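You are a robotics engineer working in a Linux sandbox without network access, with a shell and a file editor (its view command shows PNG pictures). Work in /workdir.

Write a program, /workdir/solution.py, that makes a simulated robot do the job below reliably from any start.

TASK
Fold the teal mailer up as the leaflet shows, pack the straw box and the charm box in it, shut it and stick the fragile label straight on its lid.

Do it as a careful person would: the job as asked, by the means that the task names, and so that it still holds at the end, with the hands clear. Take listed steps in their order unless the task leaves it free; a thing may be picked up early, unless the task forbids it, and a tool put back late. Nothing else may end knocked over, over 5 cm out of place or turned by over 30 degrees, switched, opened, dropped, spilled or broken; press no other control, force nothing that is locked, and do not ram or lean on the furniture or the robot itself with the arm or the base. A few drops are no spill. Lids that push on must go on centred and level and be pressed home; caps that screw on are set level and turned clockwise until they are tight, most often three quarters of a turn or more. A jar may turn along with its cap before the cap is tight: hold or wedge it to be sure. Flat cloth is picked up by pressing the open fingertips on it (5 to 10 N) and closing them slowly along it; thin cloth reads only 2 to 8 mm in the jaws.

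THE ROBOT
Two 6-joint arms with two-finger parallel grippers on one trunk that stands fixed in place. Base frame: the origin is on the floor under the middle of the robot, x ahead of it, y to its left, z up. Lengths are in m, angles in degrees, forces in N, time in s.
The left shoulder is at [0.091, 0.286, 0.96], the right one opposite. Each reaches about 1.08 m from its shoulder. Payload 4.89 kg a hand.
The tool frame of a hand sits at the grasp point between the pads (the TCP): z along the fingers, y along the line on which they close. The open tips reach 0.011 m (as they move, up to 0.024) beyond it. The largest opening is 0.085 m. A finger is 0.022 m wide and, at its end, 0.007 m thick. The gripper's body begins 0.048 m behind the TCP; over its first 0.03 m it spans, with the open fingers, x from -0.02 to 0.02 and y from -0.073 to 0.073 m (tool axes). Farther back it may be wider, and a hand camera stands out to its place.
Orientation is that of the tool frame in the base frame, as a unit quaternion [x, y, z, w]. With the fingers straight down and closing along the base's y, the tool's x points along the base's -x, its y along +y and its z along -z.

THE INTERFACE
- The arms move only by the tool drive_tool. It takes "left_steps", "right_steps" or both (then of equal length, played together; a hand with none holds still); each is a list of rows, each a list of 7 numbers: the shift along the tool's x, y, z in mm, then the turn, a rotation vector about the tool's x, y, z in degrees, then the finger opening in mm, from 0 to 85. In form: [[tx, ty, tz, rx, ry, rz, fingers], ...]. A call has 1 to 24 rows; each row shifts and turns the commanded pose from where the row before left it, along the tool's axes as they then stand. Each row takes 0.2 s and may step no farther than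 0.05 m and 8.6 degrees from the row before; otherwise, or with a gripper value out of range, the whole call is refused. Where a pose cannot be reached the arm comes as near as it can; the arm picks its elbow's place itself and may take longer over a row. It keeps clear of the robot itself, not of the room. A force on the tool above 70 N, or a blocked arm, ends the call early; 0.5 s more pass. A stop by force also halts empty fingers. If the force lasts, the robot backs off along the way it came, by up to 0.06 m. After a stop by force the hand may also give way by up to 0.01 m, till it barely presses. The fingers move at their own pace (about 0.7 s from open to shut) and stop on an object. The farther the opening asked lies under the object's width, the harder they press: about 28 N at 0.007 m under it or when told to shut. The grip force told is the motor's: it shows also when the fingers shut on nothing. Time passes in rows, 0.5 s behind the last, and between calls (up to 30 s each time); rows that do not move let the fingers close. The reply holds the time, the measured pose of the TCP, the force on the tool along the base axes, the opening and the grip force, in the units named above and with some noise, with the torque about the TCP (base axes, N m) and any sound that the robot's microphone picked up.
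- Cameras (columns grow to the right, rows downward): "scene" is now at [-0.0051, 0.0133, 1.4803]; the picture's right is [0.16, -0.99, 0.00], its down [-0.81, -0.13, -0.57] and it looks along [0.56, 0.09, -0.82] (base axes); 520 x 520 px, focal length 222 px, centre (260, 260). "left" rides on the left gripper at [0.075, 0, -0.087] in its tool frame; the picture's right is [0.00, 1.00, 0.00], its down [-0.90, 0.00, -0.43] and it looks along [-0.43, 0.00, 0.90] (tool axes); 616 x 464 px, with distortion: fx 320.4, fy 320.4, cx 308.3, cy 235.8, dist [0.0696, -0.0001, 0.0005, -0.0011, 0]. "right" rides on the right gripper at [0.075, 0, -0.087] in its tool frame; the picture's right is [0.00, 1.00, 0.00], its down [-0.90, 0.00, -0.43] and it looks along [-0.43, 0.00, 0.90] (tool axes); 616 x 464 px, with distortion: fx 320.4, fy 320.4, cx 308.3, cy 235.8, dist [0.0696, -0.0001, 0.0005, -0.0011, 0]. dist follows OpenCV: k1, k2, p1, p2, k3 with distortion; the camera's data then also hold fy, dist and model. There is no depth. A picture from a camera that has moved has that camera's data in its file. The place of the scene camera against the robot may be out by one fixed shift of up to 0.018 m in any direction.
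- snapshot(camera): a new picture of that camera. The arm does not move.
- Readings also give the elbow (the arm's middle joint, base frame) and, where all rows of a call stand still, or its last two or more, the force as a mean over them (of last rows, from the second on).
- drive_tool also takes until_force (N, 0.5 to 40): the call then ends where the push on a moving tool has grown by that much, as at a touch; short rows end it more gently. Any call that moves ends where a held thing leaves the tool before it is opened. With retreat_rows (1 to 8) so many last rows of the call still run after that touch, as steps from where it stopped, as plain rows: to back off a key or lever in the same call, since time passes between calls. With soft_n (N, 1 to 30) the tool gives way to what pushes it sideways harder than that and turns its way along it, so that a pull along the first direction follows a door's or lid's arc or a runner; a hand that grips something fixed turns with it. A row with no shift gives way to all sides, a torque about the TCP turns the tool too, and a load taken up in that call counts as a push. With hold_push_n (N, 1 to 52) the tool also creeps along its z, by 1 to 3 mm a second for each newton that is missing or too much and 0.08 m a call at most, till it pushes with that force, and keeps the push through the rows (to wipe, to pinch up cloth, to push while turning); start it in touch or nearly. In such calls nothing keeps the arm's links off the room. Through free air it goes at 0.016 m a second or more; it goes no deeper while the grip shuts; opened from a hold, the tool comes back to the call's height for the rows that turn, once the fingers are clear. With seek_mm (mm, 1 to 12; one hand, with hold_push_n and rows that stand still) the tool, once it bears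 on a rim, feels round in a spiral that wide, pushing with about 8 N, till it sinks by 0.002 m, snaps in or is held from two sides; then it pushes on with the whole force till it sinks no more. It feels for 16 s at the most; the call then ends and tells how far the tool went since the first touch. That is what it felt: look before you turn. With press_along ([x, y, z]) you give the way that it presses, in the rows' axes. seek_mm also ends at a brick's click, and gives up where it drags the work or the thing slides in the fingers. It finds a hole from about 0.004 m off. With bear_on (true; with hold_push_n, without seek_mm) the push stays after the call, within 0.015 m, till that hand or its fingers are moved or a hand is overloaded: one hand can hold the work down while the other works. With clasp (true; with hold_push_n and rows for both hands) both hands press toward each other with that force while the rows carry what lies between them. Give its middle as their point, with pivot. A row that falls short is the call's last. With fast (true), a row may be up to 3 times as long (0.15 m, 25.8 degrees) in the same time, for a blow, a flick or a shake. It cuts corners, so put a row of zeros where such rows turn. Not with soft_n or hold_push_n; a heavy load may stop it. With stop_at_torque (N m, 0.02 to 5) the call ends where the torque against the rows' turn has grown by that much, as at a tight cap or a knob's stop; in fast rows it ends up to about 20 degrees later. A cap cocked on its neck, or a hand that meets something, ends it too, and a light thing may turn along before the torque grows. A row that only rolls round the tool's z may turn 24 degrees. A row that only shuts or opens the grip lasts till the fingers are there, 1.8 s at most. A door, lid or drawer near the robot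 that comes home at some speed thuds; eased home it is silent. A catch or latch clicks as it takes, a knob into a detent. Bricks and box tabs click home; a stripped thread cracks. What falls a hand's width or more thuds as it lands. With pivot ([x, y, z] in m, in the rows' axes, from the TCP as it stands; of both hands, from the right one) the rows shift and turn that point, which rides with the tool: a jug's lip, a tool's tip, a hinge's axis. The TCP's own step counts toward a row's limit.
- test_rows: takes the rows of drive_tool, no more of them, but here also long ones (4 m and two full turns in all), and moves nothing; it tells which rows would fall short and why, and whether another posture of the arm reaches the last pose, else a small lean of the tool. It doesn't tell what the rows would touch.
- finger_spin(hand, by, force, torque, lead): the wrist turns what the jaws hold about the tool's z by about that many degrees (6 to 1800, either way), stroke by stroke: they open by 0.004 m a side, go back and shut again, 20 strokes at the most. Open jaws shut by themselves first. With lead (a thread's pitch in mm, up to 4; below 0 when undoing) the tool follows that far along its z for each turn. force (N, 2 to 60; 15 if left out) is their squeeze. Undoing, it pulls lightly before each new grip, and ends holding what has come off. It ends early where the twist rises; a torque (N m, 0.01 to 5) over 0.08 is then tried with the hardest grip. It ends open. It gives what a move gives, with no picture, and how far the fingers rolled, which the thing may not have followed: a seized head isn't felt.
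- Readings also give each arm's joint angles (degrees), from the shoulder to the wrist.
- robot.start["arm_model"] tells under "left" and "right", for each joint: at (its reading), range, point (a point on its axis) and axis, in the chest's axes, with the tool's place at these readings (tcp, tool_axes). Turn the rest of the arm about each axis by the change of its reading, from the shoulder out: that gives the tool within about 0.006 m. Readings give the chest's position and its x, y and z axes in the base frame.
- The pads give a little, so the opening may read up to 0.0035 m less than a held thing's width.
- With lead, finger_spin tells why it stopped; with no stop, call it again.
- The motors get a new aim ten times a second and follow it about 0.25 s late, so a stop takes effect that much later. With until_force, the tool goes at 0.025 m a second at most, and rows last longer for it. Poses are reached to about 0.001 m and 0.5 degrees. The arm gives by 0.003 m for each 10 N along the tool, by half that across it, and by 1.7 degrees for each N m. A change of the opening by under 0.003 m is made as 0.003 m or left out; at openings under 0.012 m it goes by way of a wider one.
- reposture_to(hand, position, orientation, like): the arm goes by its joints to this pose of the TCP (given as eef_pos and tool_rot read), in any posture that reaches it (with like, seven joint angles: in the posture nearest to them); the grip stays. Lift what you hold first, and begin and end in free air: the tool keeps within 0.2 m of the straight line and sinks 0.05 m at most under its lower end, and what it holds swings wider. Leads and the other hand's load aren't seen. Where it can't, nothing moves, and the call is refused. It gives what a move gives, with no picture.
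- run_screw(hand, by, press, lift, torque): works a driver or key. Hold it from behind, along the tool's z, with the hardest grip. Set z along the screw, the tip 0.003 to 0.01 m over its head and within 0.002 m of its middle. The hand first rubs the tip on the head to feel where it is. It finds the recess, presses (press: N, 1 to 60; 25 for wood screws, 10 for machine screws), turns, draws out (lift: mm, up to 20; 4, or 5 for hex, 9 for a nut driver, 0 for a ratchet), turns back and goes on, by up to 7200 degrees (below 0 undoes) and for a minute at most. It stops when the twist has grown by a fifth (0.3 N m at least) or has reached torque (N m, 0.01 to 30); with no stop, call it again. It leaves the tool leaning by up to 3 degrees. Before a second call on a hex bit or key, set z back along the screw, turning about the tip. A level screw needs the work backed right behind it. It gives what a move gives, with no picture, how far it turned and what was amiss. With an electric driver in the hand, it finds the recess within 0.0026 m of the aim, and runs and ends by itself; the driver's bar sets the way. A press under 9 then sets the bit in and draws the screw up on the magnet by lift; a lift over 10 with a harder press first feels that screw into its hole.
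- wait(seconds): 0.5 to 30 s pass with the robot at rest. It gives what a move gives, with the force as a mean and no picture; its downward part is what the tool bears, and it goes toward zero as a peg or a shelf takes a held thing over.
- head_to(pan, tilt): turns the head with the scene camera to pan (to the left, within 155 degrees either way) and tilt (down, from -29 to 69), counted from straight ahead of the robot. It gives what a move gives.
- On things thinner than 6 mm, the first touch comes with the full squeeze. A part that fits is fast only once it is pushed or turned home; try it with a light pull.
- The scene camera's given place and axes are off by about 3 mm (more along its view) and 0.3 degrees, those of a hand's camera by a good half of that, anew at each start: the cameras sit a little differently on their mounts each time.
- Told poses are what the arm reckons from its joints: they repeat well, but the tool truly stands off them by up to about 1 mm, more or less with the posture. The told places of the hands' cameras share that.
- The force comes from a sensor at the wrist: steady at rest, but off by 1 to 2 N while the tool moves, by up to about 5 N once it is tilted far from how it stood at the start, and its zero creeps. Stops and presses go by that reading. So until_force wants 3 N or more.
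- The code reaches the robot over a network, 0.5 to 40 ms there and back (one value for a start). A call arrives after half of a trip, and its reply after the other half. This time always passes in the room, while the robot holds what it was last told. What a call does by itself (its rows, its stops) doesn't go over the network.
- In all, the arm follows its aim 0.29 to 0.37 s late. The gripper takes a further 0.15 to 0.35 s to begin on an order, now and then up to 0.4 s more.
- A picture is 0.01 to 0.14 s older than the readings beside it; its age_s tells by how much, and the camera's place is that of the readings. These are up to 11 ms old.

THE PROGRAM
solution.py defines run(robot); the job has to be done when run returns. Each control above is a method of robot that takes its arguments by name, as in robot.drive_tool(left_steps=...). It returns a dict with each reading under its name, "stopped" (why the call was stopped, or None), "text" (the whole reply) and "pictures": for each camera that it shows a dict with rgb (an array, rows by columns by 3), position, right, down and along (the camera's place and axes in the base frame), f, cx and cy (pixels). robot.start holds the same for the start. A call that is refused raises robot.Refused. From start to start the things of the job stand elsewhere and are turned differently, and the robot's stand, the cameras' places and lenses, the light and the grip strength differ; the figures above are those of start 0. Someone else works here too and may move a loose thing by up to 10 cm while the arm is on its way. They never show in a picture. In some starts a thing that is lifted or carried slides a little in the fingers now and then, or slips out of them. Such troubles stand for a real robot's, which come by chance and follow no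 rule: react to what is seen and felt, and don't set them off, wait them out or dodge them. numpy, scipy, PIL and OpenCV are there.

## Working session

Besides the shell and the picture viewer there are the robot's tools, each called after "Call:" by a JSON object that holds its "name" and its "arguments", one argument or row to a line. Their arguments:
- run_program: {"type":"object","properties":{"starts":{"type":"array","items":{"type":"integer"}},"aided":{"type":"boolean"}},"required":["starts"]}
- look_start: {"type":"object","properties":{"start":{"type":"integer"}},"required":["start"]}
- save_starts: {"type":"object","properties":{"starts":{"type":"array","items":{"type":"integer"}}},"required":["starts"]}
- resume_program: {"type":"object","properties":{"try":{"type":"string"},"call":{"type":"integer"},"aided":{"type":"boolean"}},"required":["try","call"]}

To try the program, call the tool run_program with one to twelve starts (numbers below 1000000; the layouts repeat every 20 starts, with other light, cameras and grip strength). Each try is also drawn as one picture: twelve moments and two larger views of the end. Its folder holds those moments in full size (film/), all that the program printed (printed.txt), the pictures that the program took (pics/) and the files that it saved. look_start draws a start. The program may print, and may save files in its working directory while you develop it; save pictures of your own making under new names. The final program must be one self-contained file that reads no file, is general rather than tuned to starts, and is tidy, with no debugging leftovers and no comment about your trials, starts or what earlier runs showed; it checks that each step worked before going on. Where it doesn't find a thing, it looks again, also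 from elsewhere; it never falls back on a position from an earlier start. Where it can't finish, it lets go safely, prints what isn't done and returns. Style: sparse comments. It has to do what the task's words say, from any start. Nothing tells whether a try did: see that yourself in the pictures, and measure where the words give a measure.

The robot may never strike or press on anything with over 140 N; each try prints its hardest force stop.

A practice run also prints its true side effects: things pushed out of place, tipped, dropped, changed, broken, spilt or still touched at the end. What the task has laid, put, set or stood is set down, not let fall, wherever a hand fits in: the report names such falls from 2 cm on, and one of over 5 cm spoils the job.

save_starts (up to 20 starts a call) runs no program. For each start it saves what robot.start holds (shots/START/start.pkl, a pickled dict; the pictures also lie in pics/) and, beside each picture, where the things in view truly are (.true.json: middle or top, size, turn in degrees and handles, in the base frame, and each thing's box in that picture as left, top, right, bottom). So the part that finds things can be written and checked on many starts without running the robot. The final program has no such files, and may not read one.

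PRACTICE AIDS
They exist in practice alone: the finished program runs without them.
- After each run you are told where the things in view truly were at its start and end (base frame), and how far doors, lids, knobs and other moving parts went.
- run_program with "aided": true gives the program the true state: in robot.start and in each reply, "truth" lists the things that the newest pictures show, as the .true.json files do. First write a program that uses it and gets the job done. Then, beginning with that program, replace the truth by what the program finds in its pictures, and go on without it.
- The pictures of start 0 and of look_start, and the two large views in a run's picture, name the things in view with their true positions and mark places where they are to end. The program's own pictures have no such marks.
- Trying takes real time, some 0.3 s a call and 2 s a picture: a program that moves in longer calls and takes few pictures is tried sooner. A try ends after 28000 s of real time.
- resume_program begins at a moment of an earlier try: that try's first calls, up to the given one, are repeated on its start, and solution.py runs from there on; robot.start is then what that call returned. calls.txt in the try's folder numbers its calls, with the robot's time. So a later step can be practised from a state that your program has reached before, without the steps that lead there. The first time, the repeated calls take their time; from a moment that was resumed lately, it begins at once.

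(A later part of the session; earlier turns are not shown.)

```bash
cd /workdir && cat b.sh lg.sh rs.sh && wc -l src/* dev/* && cat src/a_core.py src/b_card.py
```

```text
#!/bin/bash
cd /workdir; ./build.sh src/[a-h]_*.py dev/trace.py "$@"
#!/bin/bash
# lg.sh [run-prefix] : log of a run
cd /workdir; d=$(ls -d runs/${1}* | sort -V | tail -1); sed 's/\[ */[/g; s/  */ /g' $d/log.txt
#!/bin/bash
# rs.sh RUN CALL 'python body using job' : builds a resume program from the look that ended at that call (numbers as in log.txt)
cd /workdir; python3 - "$@" <<'P'
import sys,glob,json
d=sorted(glob.glob('runs/%s*'%sys.argv[1]))[-1]; S=json.load(open(d+'/saves.json'))[sys.argv[2]]
body='\n'.join('    '+l for l in sys.argv[3].split('\n'))
open('dev/resume.py','w').write('\n\ndef resumed(robot):\n    robot.n = %s\n    job = restore(robot, %r)\n%s\n'%(sys.argv[2],S,body))
print(d)
P
./b.sh dev/resume.py
   161 src/a_core.py
    64 src/b_card.py
   296 src/c_sight.py
   147 src/d_job.py
   132 src/e_place.py
   321 src/f_fold.py
    78 src/g_pack.py
    86 src/h_main.py
    60 dev/chk.py
    38 dev/dbg.py
    23 dev/e1.py
    19 dev/e2.py
    22 dev/e3.py
    16 dev/e4.py
    64 dev/job.py
    62 dev/lib0.py
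    31 dev/lib1.py
     4 dev/main.py
    13 dev/main020.py
   314 dev/steps.py
    63 dev/steps020.py
    30 dev/t1.py
    20 dev/t2.py
    52 dev/t3.py
    18 dev/t4.py
    75 dev/trace.py
  2209 total
"""Folds the teal mailer, packs both boxes, shuts it and labels it. Lengths are in mm, angles in degrees."""
import re

import cv2
import numpy as np
from scipy import ndimage
from scipy.optimize import least_squares
from scipy.spatial.transform import Rotation

HANDS = ("left", "right")
SIGN = {"left": -1, "right": 1}
OTHER = {"left": "right", "right": "left"}
X, Y, Z = np.eye(3)


class Failed(Exception):
    pass


def vec(*values):
    return np.array(values, float)


def unit(v):
    return np.asarray(v, float) / np.linalg.norm(v)


def sin(angle):
    return np.sin(np.radians(angle))


def cos(angle):
    return np.cos(np.radians(angle))


def wrap(angle, period=360):
    return (angle + period / 2) % period - period / 2


def turn(axis, angle):
    return Rotation.from_rotvec(unit(axis) * angle, degrees=True).as_matrix()


def tool(right=0, front=0, roll=0):
    """Tool axes in a work frame: fingers down, camera in front, then rolled, and leaning right and to the front."""
    upright = np.column_stack([-Y, -X, -Z])
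    lean = Rotation.from_rotvec([front, right, 0], degrees=True).as_matrix()
    return lean @ turn(Z, roll) @ upright


def tip_length(opening):
    """How far the fingertips reach beyond the TCP."""
    return np.sqrt(57.5 ** 2 - (opening / 2 - 5.7) ** 2) - 33


class Frame:
    """Upright work frame on the table: x to the right, y away from the robot when yaw is -90."""

    def __init__(self, origin, yaw):
        self.origin = np.array(origin, float)
        self.yaw = float(yaw)
        self.axes = turn(Z, yaw)

    def world(self, point):
        return self.origin + np.asarray(point, float) @ self.axes.T

    def local(self, point):
        return (np.asarray(point, float) - self.origin) @ self.axes

    def pose(self, point, axes, opening=0, contact=(0, 0, 0)):
        """Hand pose that puts `contact` (tool axes, from between the fingertips) on `point`."""
        rot = self.axes @ axes
        return self.world(point) - rot @ (vec(*contact) + tip_length(opening) * Z), rot, opening


class Rig:
    """Keeps the commanded poses and turns waypoints into rows."""

    def __init__(self, robot):
        self.robot = robot
        self.reply = robot.start
        self.short = False
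        self.clicks = 0
        self.aim = {h: (*self.pose(h), min(85.0, self.opening(h))) for h in HANDS}

    def pose(self, hand):
        return 1000 * vec(*self.reply[hand + "_eef_pos"]), Rotation.from_quat(self.reply[hand + "_tool_rot"]).as_matrix()

    def opening(self, hand):
        return 1000 * self.reply[hand + "_gripper_width"]

    def force(self, hand):
        return vec(*self.reply[hand + "_ft_force"])

    def tip(self, hand):
        place, rot = self.pose(hand)
        return place + rot[:, 2] * tip_length(self.opening(hand))

    def _note(self, reply):
        self.reply = reply
        self.clicks += sum(line.count("click") for line in reply["text"].splitlines() if line.startswith("heard"))

    def wait(self, seconds=0.5):
        self._note(self.robot.wait(seconds=seconds))

    def picture(self, camera):
        return self.robot.snapshot(camera=camera)["pictures"][camera]

    def _steps(self, paths, step, twist):
        steps = {h: [self.aim[h]] for h in paths}
        for legs in zip(*paths.values()):
            spans, count = {}, 1
            for hand, (place, rot, opening) in zip(paths, legs):
                start, start_rot, _ = steps[hand][-1]
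                swing = Rotation.from_matrix(start_rot.T @ rot).as_rotvec()
                spans[hand] = start, start_rot, place - start, swing, opening
                count = max(count, np.linalg.norm(place - start) / step, np.degrees(np.linalg.norm(swing)) / twist)
            count = int(np.ceil(count - 1e-6))
            for hand, (start, start_rot, shift, swing, opening) in spans.items():
                for part in np.arange(1, count + 1) / count:
                    rot = start_rot @ Rotation.from_rotvec(swing * part).as_matrix()
                    steps[hand].append((start + shift * part, rot, opening))
        return steps

    @staticmethod
    def _rows(steps):
        return [[*map(float, ra.T @ (pb - pa)), *map(float, Rotation.from_matrix(ra.T @ rb).as_rotvec(degrees=True)),
                 float(opening)] for (pa, ra, _), (pb, rb, opening) in zip(steps, steps[1:])]

    def move(self, paths, step=40, twist=8, carrying=False, **options):
        """Drives each hand through its pose or list of poses; tells whether the way was gone to its end."""
        paths = {h: p if isinstance(p, list) else [p] for h, p in paths.items()}
        steps = self._steps(paths, step, twist)
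        count = len(next(iter(steps.values()))) - 1
        for first in range(0, count, 24):
            part = {h: s[first:first + 25] for h, s in steps.items()}
            self._note(self.robot.drive_tool(**{h + "_steps": self._rows(s) for h, s in part.items()}, **options))
            self.aim.update({h: s[-1] for h, s in part.items()})
            stopped, meant = self.reply["stopped"], dict(self.aim)
            short = [h for h in paths if h + " hand out of reach" in self.reply["text"]]
            self.settle(*(HANDS if stopped else paths if "hold_push_n" in options else short))
            self.short = bool(short)
            if stopped and "held thing left" in stopped and not carrying and not short:
                # card that gives way between the jaws reads like a lost load
                done = min(count, first + int(re.search(r"row (\d+)", stopped).group(1)))
                rest = {h: steps[h][done:] if h in steps else [meant[h]] * (count + 1 - done) for h in HANDS}
                return self.move(rest, step, twist, **options)
            if stopped or short:
                return False
        return True

    def settle(self, *hands):
        for hand in hands:
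            self.aim[hand] = (*self.pose(hand), self.aim[hand][2])

    def shifted(self, hand, shift, opening=None):
        place, rot, now = self.aim[hand]
        return place + shift, rot, now if opening is None else opening

    def grip(self, hand, opening):
        self.move({hand: self.shifted(hand, 0 * Z, opening)})
CARD = 3.0
FINGER = np.array([(x, y * half, -back) for back, half in [(0, 3.8), *((b, 7.5) for b in range(2, 40))]
                   for x in (-11, 11) for y in (-1, 1)])


def mirrored(outline):
    return [*outline, *((-x, y) for x, y in reversed(outline))]


def blank():
    """Panels of the flat mailer: parent, a point on the crease, the way the panel lies from it, and its outline."""
    panels = {"floor": (None, (0, 0), Y, mirrored([(108.3, -66.5), (108.3, 66.5)])),
              "front": ("floor", (0, -66.5), -Y, mirrored([(11, -131.5), (104.8, -131.5), (104.8, -66.5)])),
              "back": ("floor", (0, 66.5), Y, mirrored([(104.8, 66.5), (104.8, 131.5)])),
              "lid": ("back", (0, 131.5), Y, mirrored([(97.3, 131.5), (97.3, 261.2)])),
              "tuck": ("lid", (0, 261.2), Y, mirrored([(93, 261.2), (93, 300), (87, 314), (73, 320)]))}
    for side in HANDS:
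        g = SIGN[side]
        flaps = {"outer": ("floor", 108.3, [(108.3, -68), (173.3, -68), (173.3, 68), (108.3, 68)]),
                 "top": (side + " outer", 173.3, [(173.3, -68), (180, -68), (180, 68), (173.3, 68)]),
                 "inner": (side + " top", 180, [(180, -63), (243.5, -61), (243.5, 61), (180, 63)]),
                 "wing": ("lid", 97.3, [(97.3, 133), (112, 137), (126, 147), (141, 164), (154, 187), (154, 235),
                                        (97.3, 255.5)])}
        for wall, end in (("front", -1), ("back", 1)):
            ear = [(104.8, 69), (168, 69), (168, 113), (143, 127), (104.8, 130)]
            flaps[wall + " ear"] = (wall, 104.8, [(x, end * y) for x, y in ear])
        for name, (parent, crease, outline) in flaps.items():
            panels[side + " " + name] = (parent, (g * crease, 0), g * X, [(g * x, y) for x, y in outline])
    return panels


PANELS = blank()


def spread(angles):
    """For each panel, the turn and shift that take its flat points (z from mid-card) into the mailer's frame."""
    placed = {None: (np.eye(3), CARD / 2 * Z)}
    for name, (parent, crease, out, _) in PANELS.items():
        rot, shift = placed[parent]
        fold, pivot = turn(np.cross(out, Z), angles.get(name, 0)), vec(*crease, 0)
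        placed[name] = rot @ fold, shift + rot @ (pivot - fold @ pivot)
    return placed


class Crease:
    """A fold line and the panel beyond it, which lies along `out` when flat and folds toward `up`."""

    def __init__(self, base, out, reach, half, up=Z):
        self.base, self.out, self.up, self.reach, self.half = vec(*base), out, up, reach, half
        self.along = np.cross(up, out)
        self.along *= np.sign(self.along @ (1, 1, 9))

    def axes(self, angle):
        return np.array([self.out * cos(angle) + self.up * sin(angle), self.along,
                         self.up * cos(angle) - self.out * sin(angle)])

    def behind(self, angle, radius, offset, axes, gap=0):
        """Where the shut fingertips stand when they touch the panel's outer face at that fold angle."""
        panel = self.axes(angle)
        points = FINGER @ axes.T @ panel.T + (radius, offset, 0)
        under = (points[:, 0] <= self.reach) & (np.abs(points[:, 1]) <= self.half)
        height = points[under, 2].max() if under.any() else 0
        return self.base + vec(radius, offset, -CARD / 2 - gap - height) @ panel
```

```bash
cd /workdir && cat src/c_sight.py
```

```text
def corners(xs, ys, zs):
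    return np.array([(x, y, z) for x in xs for y in ys for z in zs], float)


def hand_parts(opening):
    """Convex pieces of a hand, in tool axes from between the fingertips."""
    parts = [corners((-56, 42), (-45, 45), (-100, -300)), corners((-22, 22), (-40, 40), (-58, -100)),
             corners((40, 102), (-20, 20), (-104, -142))]
    for g in (-1, 1):
        pad = corners((-12, 12), (g * opening / 2, g * (opening / 2 + 9)), (1, -24))
        joint = corners((-15, 15), (g * opening / 2.5, g * (opening * 0.62 + 23)), (-42,))
        parts += [np.r_[pad, joint], np.r_[joint, corners((-16, 16), (0, g * (64 + opening / 7)), (-84, -98))]]
    return parts


class View:
    """One picture, undistorted and white-balanced. `mount` is the camera's shift and turn from its told place."""

    def __init__(self, picture, mount, hands):
        self.mount = mount
        self.told = 1000 * vec(*picture["position"]), np.column_stack([picture[k] for k in ("right", "down", "along")])
        self.focal, self.centre = vec(picture["f"], picture.get("fy", picture["f"])), vec(picture["cx"], picture["cy"])
        lens = np.array([[self.focal[0], 0, self.centre[0]], [0, self.focal[1], self.centre[1]], [0, 0, 1]])
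        framed = np.dstack([picture["rgb"], np.full(picture["rgb"].shape[:2], 255)]).astype(np.float32)
        framed = cv2.undistort(framed, lens, vec(*picture.get("dist", [0] * 5)))
        rgb = cv2.GaussianBlur(framed[..., :3], (0, 0), 0.7)
        top = rgb.max(2)
        grey = rgb[(rgb.min(2) > 0.72 * top) & (top > 60) & (top < 240)]
        if len(grey) > 5000:
            rgb /= np.median(grey / grey.mean(1, keepdims=True), axis=0)
        self.rgb, self.hsv = rgb, cv2.cvtColor(rgb / 255, cv2.COLOR_RGB2HSV)
        self.chroma = np.maximum(rgb[..., 1:].min(2) - rgb[..., 0], 0)
        self.teal = ((self.chroma > 0.27 * (rgb[..., 1] + 8)) & (np.abs(self.hsv[..., 0] - 182) < 14)).astype(np.float32)
        blind = (framed[..., 3] < 250).astype(np.uint8)
        for tip, rot, opening in hands:
            for part in hand_parts(opening):
                points = tip + part @ rot.T
                if self.local(points)[:, 2].min() > 5:
                    outline = cv2.convexHull(self.project(points).astype(np.int32))
                    cv2.fillConvexPoly(blind, outline, 1)
        self.clear = 1 - cv2.dilate(blind, np.ones((5, 5), np.uint8)).astype(np.float32)

    def eye(self):
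        place, axes = self.told
        return place + axes @ self.mount[:3], axes @ Rotation.from_rotvec(self.mount[3:], degrees=True).as_matrix()

    def local(self, points):
        place, axes = self.eye()
        return (points - place) @ axes

    def project(self, points):
        local = self.local(points)
        return local[..., :2] / np.maximum(local[..., 2:], 1) * self.focal + self.centre

    def rays(self, pixels):
        flat = (pixels - self.centre) / self.focal
        return np.concatenate([flat, np.ones_like(flat[..., :1])], -1) @ self.eye()[1].T

    def onto(self, pixels, height):
        """Where these pixels lie on the level plane at that height."""
        place, rays = self.eye()[0], self.rays(pixels)
        return place + rays * (height - place[2]) / np.minimum(rays[..., 2:], -0.05)

    @staticmethod
    def sample(image, pixels):
        return cv2.remap(image, pixels.astype(np.float32), None, cv2.INTER_LINEAR)

    def plan(self, image, xs, ys, height):
        """The image as seen from straight above, for things at that height; rows follow xs, columns ys."""
        return self.sample(image, self.project(np.dstack(np.meshgrid(xs, ys, [height], indexing="ij"))))

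    def steps(self, pixels, normals, reach):
        """How sharply teal ends at each pixel step along the normals, from -reach to reach."""
        line = pixels[:, None] + np.arange(-reach - 2, reach + 3)[:, None] * normals[:, None]
        chroma, teal, clear = (self.sample(image, line) for image in (self.chroma, self.teal, self.clear))
        inside, outside = (chroma[:, :-4] + chroma[:, 1:-3]) / 2, (chroma[:, 3:-1] + chroma[:, 4:]) / 2
        return (inside - outside) / np.maximum(chroma[:, :-4], 12) * teal[:, :-4] * clear[:, 4:], inside - outside


def card_model():
    """For each panel its bounding planes with their colours, and points along its rim with the way out."""
    solids, rim = [], []
    for index, (name, (parent, crease, out, outline)) in enumerate(PANELS.items()):
        creases = [(c, o) for n, (p, c, o, _) in PANELS.items() if p and name in (n, p)]
        points = np.array([vec(*p, 0) for p in outline])
        planes = [(*Z, CARD / 2, True), (*-Z, CARD / 2, True)]
        for a, b in zip(points, np.roll(points, -1, 0)):
            normal = np.cross(unit(b - a), Z)
            normal *= np.sign(normal @ (a - points.mean(0)))
            planes.append((*normal, normal @ a, any(abs((a - vec(*c, 0)) @ o) + abs((b - a) @ o) < 0.1 for c, o in creases)))
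            count = int(np.linalg.norm(b - a) / 7)
            rim += [(index, *(a + (b - a) * (k + 0.5) / count), *unit(b - a), *normal) for k in range(count)]
        solids.append(np.array(planes, float))
    rim = np.array(rim)
    return solids, rim[:, 0].astype(int), rim[:, 1:4], rim[:, 4:7], rim[:, 7:]


SOLIDS, RIM_PANEL, RIM_POINT, RIM_ALONG, RIM_OUT = card_model()
NAMES = list(PANELS)


def lineage(name):
    return [name, *lineage(PANELS[name][0])] if name else []


CARRIES = np.array([[joint in lineage(name) for joint in NAMES] for name in NAMES])


class Card:
    """The mailer as it stands: the frame of its floor and the angle of each fold."""

    def __init__(self, frame, angles):
        self.frame, self.angles = frame, dict(angles)
        placed = spread(angles)
        self.rots = np.array([frame.axes @ placed[name][0] for name in NAMES])
        self.shifts = np.array([frame.world(placed[name][1]) for name in NAMES])

    def outlines(self):
        return [np.array([(*p, 0) for p in PANELS[name][3]]) @ rot.T + shift
                for name, rot, shift in zip(NAMES, self.rots, self.shifts)]

    def cast(self, eye, rays):
        """Depth at which each ray meets the card, and whether it meets teal there rather than a cut edge."""
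        depth, teal = np.full(len(rays), np.inf), np.zeros(len(rays), bool)
        for planes, rot, shift in zip(SOLIDS, self.rots, self.shifts):
            normals = planes[:, :3] @ rot.T
            slopes = rays @ normals.T + 1e-12
            meets = (planes[:, 3] - normals @ (eye - shift)) / slopes
            entries = np.where(slopes < 0, meets, -np.inf)
            entry = entries.max(1)
            hit = (entry < np.where(slopes > 0, meets, np.inf).min(1)) & (entry < depth) & (entry > 0)
            depth[hit], teal[hit] = entry[hit], planes[entries[hit].argmax(1), 4]
        return depth, teal

    def edges(self, view, chosen=None):
        """Rim points at which the view should show teal ending: panel, point, pixel, and the way out in the picture."""
        chosen = slice(None) if chosen is None else CARRIES[RIM_PANEL, NAMES.index(chosen)]
        panels, eye = RIM_PANEL[chosen], view.eye()[0]
        rots = self.rots[panels]
        points, along, out = (np.einsum("nij,nj->ni", rots, v[chosen]) for v in (RIM_POINT, RIM_ALONG, RIM_OUT))
        points = points + self.shifts[panels]
        points += CARD / 2 * rots[:, :, 2] * np.sign(np.sum((eye - points) * rots[:, :, 2], 1, keepdims=True))
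        pixels = view.project(points)
        normals = (view.project(points + along) - pixels) @ [[0, 1], [-1, 0]]
        normals *= np.sign(np.sum(normals * (view.project(points + out) - pixels), 1, keepdims=True))
        normals /= np.linalg.norm(normals, axis=1, keepdims=True) + 1e-9
        clear = view.sample(view.clear, pixels[None])[0] > 0.99
        panels, points, pixels, normals = (v[clear] for v in (panels, points, pixels, normals))
        depth, teal = self.cast(eye, view.rays(np.r_[pixels - 2 * normals, pixels + 1.5 * normals]))
        nearer = view.local(points)[:, 2] - depth.reshape(2, -1)
        inside, outside = teal.reshape(2, -1)
        keep = inside & ~outside & (nearer.max(0, initial=-np.inf) < 8 + 0.03 * view.local(points)[:, 2])
        return panels[keep], points[keep], pixels[keep], normals[keep]

    def support(self, views, joint=None):
        """For each rim point that should show, whether it does."""
        shown = [np.zeros(0, bool)]
        for view in views:
            _, _, pixels, normals = self.edges(view, joint)
            if len(pixels):
                shown.append(view.steps(pixels, normals, 2)[0].max(1) > 0.3)
        return np.concatenate(shown)

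    def scanned(self, views, joint, low, high):
        """The same card with that fold at the angle which the views bear out best."""
        cards = [Card(self.frame, {**self.angles, joint: angle}) for angle in np.arange(low, high + 1, 2.5)]
        scores = [np.sum(card.support(views, joint) - 0.4) for card in cards]
        return cards[int(np.argmax(scores))] if max(scores) > 2 else self

    def equations(self, view, reach, cameras):
        """How far each rim point is off in the picture, and how that changes with frame, folds and mounts."""
        panels, points, pixels, normals = self.edges(view)
        if not len(pixels):
            return np.zeros((0, 4 + len(NAMES) + 6 * len(cameras))), np.zeros(0)
        strength, slope = view.steps(pixels, normals, reach + 1)
        rows = np.arange(len(pixels))
        best = 1 + np.argmax(strength[:, 1:-1] * (1 - 0.4 * np.abs(np.arange(-reach, reach + 1)) / reach), 1)
        before, at, after = (slope[rows, best + k] for k in (-1, 0, 1))
        misses = best - reach - 1 + np.clip((before - after) / np.minimum(2 * (before + after - 2 * at), -1e-3), -1, 1)
        pull = np.stack([np.sum((view.project(points + step) - pixels) * normals, 1) for step in np.eye(3)], 1)

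        def twist(pivot):
            return np.radians(np.cross(points - pivot, pull))

        columns = [*pull.T, twist(self.frame.origin)[:, 2]]
        for index, (_, crease, out, _) in enumerate(PANELS.values()):
            rot = self.rots[index]
            columns.append(CARRIES[panels, index] * (twist(rot @ vec(*crease, 0) + self.shifts[index]) @ rot @ np.cross(out, Z)))
        eye, axes = view.eye()
        for mount in cameras:
            columns += list(-np.c_[pull @ axes, twist(eye) @ axes].T * (mount is view.mount))
        found = strength[rows, best] > 0.3
        return np.array(columns).T[found], misses[found]

    def fitted(self, views, slack, reaches=(12, 8, 5, 3, 2), cameras=()):
        """The card that fits the views best, and how unsure it is. `slack` tells how far each value may be off.

        With `cameras`, pairs of a mount and its slack, these mounts are set right too."""
        mounts, values = [mount for mount, _ in cameras], ["x", "y", "z", "yaw", *NAMES]
        slack = {"x": 20, "y": 20, "yaw": 10, **slack}
        prior = 1 / np.concatenate([[slack.get(n, 0.01) for n in values], *(s for _, s in cameras)]) ** 2
        card, moved = self, np.concatenate([np.zeros(4 + len(NAMES)), *mounts])
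        for reach in reaches:
            parts = [card.equations(view, reach, mounts) for view in views]
            slopes, misses = np.vstack([p[0] for p in parts]), np.concatenate([p[1] for p in parts])
            change = np.zeros(len(prior))
            for scale in np.geomspace(reach, reach / 3, 5):
                weights = 0.3 / (1 + ((misses - slopes @ change) / scale) ** 2) ** 2
                normal = slopes.T * weights @ slopes + np.diag(prior)
                change = np.linalg.solve(normal, slopes.T * weights @ misses - prior * moved)
            moved += change
            for mount, value in zip(mounts, moved[4 + len(NAMES):].reshape(-1, 6)):
                mount[:] = value
            card = Card(Frame(self.frame.origin + moved[:3], self.frame.yaw + moved[3]),
                        {n: self.angles.get(n, 0) + d for n, d in zip(NAMES[1:], moved[5:]) if n in self.angles or n in slack})
        return card, dict(zip(values, np.sqrt(np.diag(np.linalg.inv(normal)))))

    def searched(self, view, yaws):
        """The same card at the place and turn on the table at which its outline covers the teal best."""
        height, cell = self.frame.origin[2], 5
        xs, ys, reach = np.arange(0, 1500, cell), np.arange(-950, 950, cell), 450 // cell
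        teal = view.plan(np.where(view.clear, view.teal, 0.3).astype(np.float32), xs, ys, height)
        best = -np.inf, None
        for yaw in yaws:
            shape = np.zeros((2 * reach + 1,) * 2, np.float32)
            for outline in Card(Frame(self.frame.origin, yaw), self.angles).outlines():
                cells = (view.onto(view.project(outline), height) - self.frame.origin)[:, 1::-1] / cell + reach
                cv2.fillConvexPoly(shape, np.round(cells).astype(np.int32), 1)
            scores = cv2.filter2D(teal - 0.4, -1, 2 * shape - cv2.dilate(shape, np.ones((9, 9))))
            row, column = np.unravel_index(scores.argmax(), scores.shape)
            best = max(best, (scores.max(), (xs[row], ys[column], yaw)), key=lambda b: b[0])
        x, y, yaw = best[1]
        return Card(Frame((x, y, height), yaw), self.angles)


def is_green(hue, saturation, value):
    return (np.abs(hue - 140) < 22) & (saturation > 0.2) & (value > 0.13)


def is_purple(hue, saturation, value):
    return (np.abs(hue - 278) < 25) & (saturation > 0.22) & (value > 0.13)


def is_label(hue, saturation, value):
    return ((np.abs(wrap(hue - 28)) < 42) & (saturation > 0.66) | (np.abs(hue - 56) < 10) & (saturation > 0.4)) & (value > 0.38)


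THINGS = {"straw box": (is_green, (150, 45, 18)), "charm box": (is_purple, (70, 50, 20)), "label": (is_label, (90, 90, 0))}
FEEDER_TOP = 75
FEEDER = corners((-60, 60), (-21, 97), (0,))


def block(size):
    return corners((-size[0] / 2, size[0] / 2), (-size[1] / 2, size[1] / 2), (0, size[2]))


def locate(view, name, foot):
    """The frame of a thing that lies flat with its foot at that height, or None if the view does not show it whole."""
    colour, size = THINGS[name]
    mask = cv2.morphologyEx(colour(*cv2.split(view.hsv)).astype(np.uint8), cv2.MORPH_OPEN, np.ones((2, 2)))
    patches, _ = ndimage.label(cv2.dilate(mask, np.ones((5, 5))))
    ways = np.array([(cos(a), sin(a)) for a in range(0, 360, 6)])
    best = 1, None
    for index in np.flatnonzero(np.bincount(patches[mask > 0]) > 40):
        pixels = np.argwhere((patches == index) & (mask > 0))[:, ::-1] - 0.5
        points = view.onto(pixels, foot + size[2])
        centre, (across, along), angle = cv2.minAreaRect(points[:, :2].astype(np.float32))
        if not 0.6 < max(across, along) / size[0] < 1.6 or view.sample(view.clear, pixels[None, :30000]).mean() < 0.8:
            continue
        extents = (pixels @ ways.T).max(0) + 0.4

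        def misses(pose):
            return (view.project(Frame((*pose[:2], foot), pose[2]).world(block(size))) @ ways.T).max(0) - extents

        fit = least_squares(misses, (*centre, angle + 90 * (along > across)), loss="soft_l1")
        frame = Frame((*fit.x[:2], foot), wrap(fit.x[2] + 90, 90 if size[0] == size[1] else 180) - 90)
        outline = cv2.convexHull(view.project(frame.world(block(size))).astype(np.float32))
        area = cv2.contourArea(outline)
        error = np.abs(fit.fun).mean() / (1.2 + np.sqrt(area) / 50)
        if error < best[0] and len(pixels) > 0.4 * area:
            best = error, frame
    return best[1]


def table_edge(view, frame):
    """How far ahead of the robot the table begins: the first long, straight step in brightness before the mailer."""
    xs, ys = frame.origin[0] - np.arange(0.0, 400), frame.origin[1] + np.arange(-450, 451, 10)
    height = frame.origin[2]
    light = np.log(view.plan(view.rgb.sum(2), xs, ys, height) + 30)
    bare = view.plan(view.clear * (1 - cv2.dilate(view.teal, np.ones((5, 5)))), xs, ys, height) > 0.99
    slopes = np.ma.array(ndimage.gaussian_filter1d(light, 2, 0, order=1), mask=~bare)
    strength = np.abs(np.ma.median(slopes, 1).filled(0)) * (bare.sum(1) > 12)
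    peaks = np.flatnonzero((strength == ndimage.maximum_filter1d(strength, 11)) & (strength > 0.25 * strength.max()))
    return xs[peaks[0]] if len(peaks) else None
```

```bash
cd /workdir && cat src/d_job.py src/e_place.py
```

```text
TABLE = 740
UPRIGHT = tool()
SCENE_SLACK, HAND_SLACK = [10, 10, 10, 0.3, 0.3, 0.3], [1.5, 1.5, 1.5, 0.15, 0.15, 0.15]


def leaning(angle, azimuth, roll=0):
    """Tool axes that lean toward the azimuth (0 in front, 90 to the right), with the camera on the low side."""
    return turn(Z, azimuth) @ tool(front=angle, roll=roll)


def moved(waypoint, shift):
    return waypoint[0] + shift, *waypoint[1:]


def ramp(keys, steps):
    """The keys with more between them, so that no value changes by more than its step."""
    keys = np.array(keys, float)
    filled = [keys[0]]
    for a, b in zip(keys, keys[1:]):
        filled += list(np.linspace(a, b, int(np.ceil(np.max(np.abs(b - a) / steps))) + 1)[1:])
    return filled


def arc(waypoint_at, start, end, step=10):
    return [waypoint_at(angle) for angle in ramp([start, end], step)[1:]]


def perch(hand, height=200):
    """Where a hand waits and looks at the mailer."""
    return vec(SIGN[hand] * 205, -55, height), leaning(20, SIGN[hand] * 75), 0


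class Job:
    """What is known of the table, and the moves that all steps share.

    A waypoint is a fingertip point, tool axes and an opening, in the mailer's frame unless another is given."""

    def __init__(self, robot):
        self.rig = Rig(robot)
        self.mounts = {camera: np.zeros(6) for camera in ("scene", *HANDS)}
        self.card = Card(Frame((650, 0, TABLE), -90), {})
        self.edge = None
        self.things = {}
        self.ways_out = {}

    @property
    def frame(self):
        return self.card.frame

    def angle(self, *joints):
        return sum(self.card.angles.get(joint, 0) for joint in joints)

    def force(self, hand):
        return self.rig.force(hand) @ self.frame.axes

    def go(self, paths, frame=None, **options):
        poses = {hand: [(frame or self.frame).pose(*w) for w in (path if isinstance(path, list) else [path])]
                 for hand, path in paths.items()}
        self.drive(poses, **options)

    def drive(self, poses, **options):
        if not self.rig.move(poses, **options):
            raise Failed(self.rig.reply["stopped"] or "a pose is out of reach")

    def park(self, height=200):
        self.go({hand: perch(hand, height) for hand in HANDS if hand not in self.ways_out})

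    def view(self, camera, picture=None):
        hands = [(self.rig.tip(hand), self.rig.pose(hand)[1], self.rig.opening(hand)) for hand in HANDS]
        return View(picture or self.rig.picture(camera), self.mounts[camera], hands)

    def look(self, expected=None, cameras=("scene", *HANDS)):
        """Finds the mailer anew. `expected` gives the likely angle, least and most, of the folds that were worked."""
        expected = expected or {}
        views = {camera: self.view(camera) for camera in cameras}
        seen = list(views.values())
        guess = Card(self.frame, {**self.card.angles, **{joint: span[0] for joint, span in expected.items()}})
        slack = {joint: 15 if joint in expected else 3 if joint in guess.angles else 1 for joint in NAMES[1:]}
        for lost in (False, True):
            if lost:
                scene = views.get("scene") or self.view("scene")
                guess = guess.searched(scene, self.frame.yaw + np.arange(-40, 41, 5)).fitted([scene], {}, (4, 3, 2))[0]
            card = guess.fitted(seen, slack)[0]
            for joint, (_, least, most) in expected.items():
                card = card.scanned(seen, joint, least, most)
            card = card.fitted(seen, slack, (8, 5, 3, 2))[0]
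            shown = card.support(seen)
            if shown.sum() > max(30, 0.55 * len(shown)):
                self.card = Card(card.frame, {joint: card.angles[joint] for joint in slack if slack[joint] > 1})
                return views
        raise Failed("the mailer does not look as it should")

    def hold(self, hand, place, axes, opening, force, above=40, lean=0 * Z):
        """Presses the flat card on the table with the fingertips."""
        point = vec(*place, CARD + 11 * abs(axes[2, 0]) + (opening / 2 + 3.8) * abs(axes[2, 1]))
        self.go({hand: [(point + up * Z, axes, opening) for up in (above, 15, 5)]})
        zero = self.force(hand)
        loose = min(85, opening + 5) if opening else 0
        self.ways_out[hand] = [self.frame.pose(point + up * Z, axes, loose) for up in (0, 5, 40, 140)]
        push = -0.2 * force * (Z + axes[:, 2] * axes[2, 2])
        self.go({hand: [(point + part * push, axes, opening) for part in (0, 0.5, 1)]})
        push -= (force * Z - lean - self.force(hand) + zero) * (0.25, 0.3, 0.4)
        self.go({hand: (point + push, axes, opening)})

    def pinch(self, hand, way_in, thickness):
        """Comes in along the waypoints, takes the wall that stands at the last, and bears down on it a little."""
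        point, axes, opening = way_in[-1]
        self.go({hand: way_in[:-1]})
        self.go({hand: way_in[-1]}, step=20)
        self.ways_out[hand] = [self.frame.pose(point, axes, 0)] + [self.frame.pose(*w) for w in way_in[::-1]]
        self.go({hand: [(point, axes, 0)] * 2 + [(point - down * Z, axes, 0) for down in (2, 4)]})
        if abs(self.rig.opening(hand) - thickness) > 2.2:
            raise Failed("the wall is not in the jaws")

    def let_go(self, hand):
        self.drive({hand: self.ways_out.pop(hand)})

    def withdraw(self):
        """Frees both hands from wherever they stopped and takes them back to their perches."""
        rig = self.rig
        for hand in sorted(HANDS, key=lambda h: h in self.ways_out):
            if hand in self.ways_out:
                rig.move({hand: self.ways_out.pop(hand)})
            else:
                rig.settle(hand)
                if rig.opening(hand) > 2:
                    rig.grip(hand, min(85, rig.opening(hand) + 8))
                rig.move({hand: rig.shifted(hand, -50 * rig.aim[hand][1][:, 2])}, step=15)
            rig.move({hand: rig.shifted(hand, max(0, self.frame.origin[2] + 200 - rig.tip(hand)[2]) * Z)}, step=25)
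        for hand in HANDS:
            rig.move({hand: self.frame.pose(*perch(hand))})

    def ensure(self, what, step, done, expected=None, tries=3):
        """Runs the step and looks, until it is seen to be done."""
        trouble = "it did not stay"
        for _ in range(tries):
            try:
                step()
            except Failed as error:
                trouble = error
                self.withdraw()
            self.look(expected)
            if done():
                return
        raise Failed(f"{what} ({trouble})")


OVERHANG_AT = 105


def survey(job):
    """Finds the flat mailer, the table's edge and the loose things, and sets the scene camera right."""
    rig = job.rig
    scene = job.view("scene", rig.robot.start["pictures"]["scene"])
    for height in (240, 290, 200):
        card = job.card.searched(scene, np.arange(-270, 90, 5))
        above = Frame((np.clip(card.frame.origin[0] + 30, 550, 800), card.frame.origin[1], TABLE), -90)
        job.go({hand: ((SIGN[hand] * 240, 0, height), UPRIGHT, 0) for hand in HANDS}, above)
        views = {camera: job.view(camera) for camera in job.mounts}
        scene, near = views["scene"], [views[hand] for hand in HANDS]
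        card = card.searched(scene, card.frame.yaw + np.arange(-40, 41, 5)).fitted([scene], {}, (4, 3, 2))[0]
        card = card.fitted(near, {"z": 10}, (25, 16, 10, 5, 3))[0]
        if card.support(near).mean() > 0.75:
            job.card = card.fitted([scene, *near], {"z": 3}, (8, 5, 3, 2, 2), [(scene.mount, SCENE_SLACK)])[0]
            job.edge = table_edge(scene, job.frame)
            for name in THINGS:
                spot(job, name, [*near, scene])
            if job.edge and len(job.things) == len(THINGS):
                return
    raise Failed("the mailer, the boxes and the label were not all found")


def spot(job, name, views):
    for view in views:
        frame = locate(view, name, job.frame.origin[2] + FEEDER_TOP * (name == "label"))
        if frame:
            job.things[name] = frame
            return frame
    return None


def footprint(job, name):
    return job.things[name].world(FEEDER if name == "label" else block(THINGS[name][1]))[:, :2]


def working_place(job):
    """Square to the table, with the front wall over its edge and room for the hands on both sides."""
    least, most = -200, 200
    for name in THINGS:
        ys, room = footprint(job, name)[:, 1], 310 if name == "label" else 280
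        if ys.mean() < job.frame.origin[1]:
            least = max(least, ys.max() + room)
        else:
            most = min(most, ys.min() - room)
    y = np.clip(0, least, most) if least < most else (least + most) / 2
    return Frame((job.edge + OVERHANG_AT, y, job.frame.origin[2]), -90)


def route(job, goal, notches):
    """Frames along the bowed way to the goal that keeps the blank farthest from the other things."""
    start, cell = job.frame, 4
    free = np.ones((400, 500), np.uint8)
    for name in THINGS:
        cv2.fillConvexPoly(free, cv2.convexHull((footprint(job, name)[:, ::-1] / cell + (250, 0)).astype(np.int32)), 0)
    room = cell * (ndimage.distance_transform_edt(free) - ndimage.distance_transform_edt(1 - free))

    def frames(bow):
        return [Frame(start.origin + (goal.origin - start.origin) * t + 4 * t * (1 - t) * bow,
                      start.yaw + wrap(goal.yaw - start.yaw) * t) for t in np.linspace(0, 1, 13)[1:]]

    def cost(bow):
        total = np.linalg.norm(bow) + 10 * max(bow[0], 0)
        for frame in frames(bow):
            cells = frame.world(RIM_POINT)[:, :2] / cell + (0, 250)
            total += max(0, 25 - ndimage.map_coordinates(room, cells.T, order=1, mode="nearest").min()) ** 2
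            total += max(0, job.edge + 15 - frame.world(notches)[:, 0].min()) ** 2
        return total

    return frames(min((vec(x, y, 0) for x in range(-60, 21, 20) for y in range(-75, 76, 15)), key=cost))


def slide(job):
    """Cages the blank between two fingertips in opposite notches and slides it to the working place."""
    way = 1 if wrap(job.frame.yaw + 90) < 0 else -1
    notch = {hand: SIGN[hand] * vec(177, way * 80.5, 0) for hand in HANDS}
    aside = {hand: SIGN[hand] * vec(9, way * 9, 0) for hand in HANDS}
    for height in (110, 60):
        job.go({hand: (notch[hand] + aside[hand] + height * Z, UPRIGHT, 0) for hand in HANDS})
    before = job.frame
    job.look()
    if np.linalg.norm(job.frame.origin - before.origin) > 25:
        raise Failed("the mailer was moved")
    job.go({hand: [(notch[hand] + aside[hand] + up * Z, UPRIGHT, 0) for up in (40, 15, 6)] for hand in HANDS})
    zero = {hand: job.force(hand) for hand in HANDS}
    depth = dict.fromkeys(HANDS, -1.5)
    for _ in range(8):
        loose = [hand for hand in HANDS if (job.force(hand) - zero[hand])[2] < 2]
        if not loose:
            break
        depth.update({hand: depth[hand] + 1.5 for hand in loose})
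        job.go({hand: (notch[hand] + aside[hand] - depth[hand] * Z, UPRIGHT, 0) for hand in loose})
    heights = [job.rig.tip(hand)[2] + (job.force(hand) - zero[hand])[2] / 8 for hand in HANDS]
    if loose or np.ptp(heights) > 2.5:
        raise Failed("a fingertip is not on the table")
    job.go({hand: (notch[hand] - depth[hand] * Z, UPRIGHT, 0) for hand in HANDS}, step=5)
    goal = working_place(job)
    slack = goal.origin - job.frame.origin
    frames = route(job, Frame(goal.origin + np.clip(slack, -6, 6), goal.yaw), np.array(list(notch.values())))
    job.drive({hand: [f.pose(notch[hand] - depth[hand] * Z, UPRIGHT) for f in frames] for hand in HANDS}, step=15)
    job.go({hand: [(notch[hand] + aside[hand] / 2 + up * Z, UPRIGHT, 0) for up in (0, 20, 110)] for hand in HANDS}, frames[-1])
    job.card = Card(Frame((*goal.origin[:2], np.mean(heights)), goal.yaw), job.card.angles)
    job.park()


def in_place(job):
    goal = working_place(job)
    ahead, aside, _ = job.frame.origin - goal.origin
    return -12 < ahead < 8 and abs(aside) < 15 and abs(wrap(job.frame.yaw - goal.yaw)) < 5


def calibrate(job):
    """Sets the cameras right from views of the flat blank with the hands rolled different ways."""
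    views = [job.view(camera) for camera in job.mounts]
    for x, y, azimuth in ((150, 40, 170), (150, 20, 60), (190, -40, -40)):
        job.go({hand: ((SIGN[hand] * x, y, 170), leaning(0, SIGN[hand] * azimuth), 0) for hand in HANDS}, twist=8.5)
        views += [job.view(hand) for hand in HANDS]
    job.park()
    cameras = [(mount, SCENE_SLACK if camera == "scene" else HAND_SLACK) for camera, mount in job.mounts.items()]
    before = [mount.copy() for mount, _ in cameras]
    card = job.card.fitted(views, {}, (8, 5, 3, 2, 2), cameras)[0]
    if min(card.support([view]).mean() for view in views) > 0.7:
        job.card = card
        return True
    for (mount, _), value in zip(cameras, before):
        mount[:] = value
    job.look()
    return False
```

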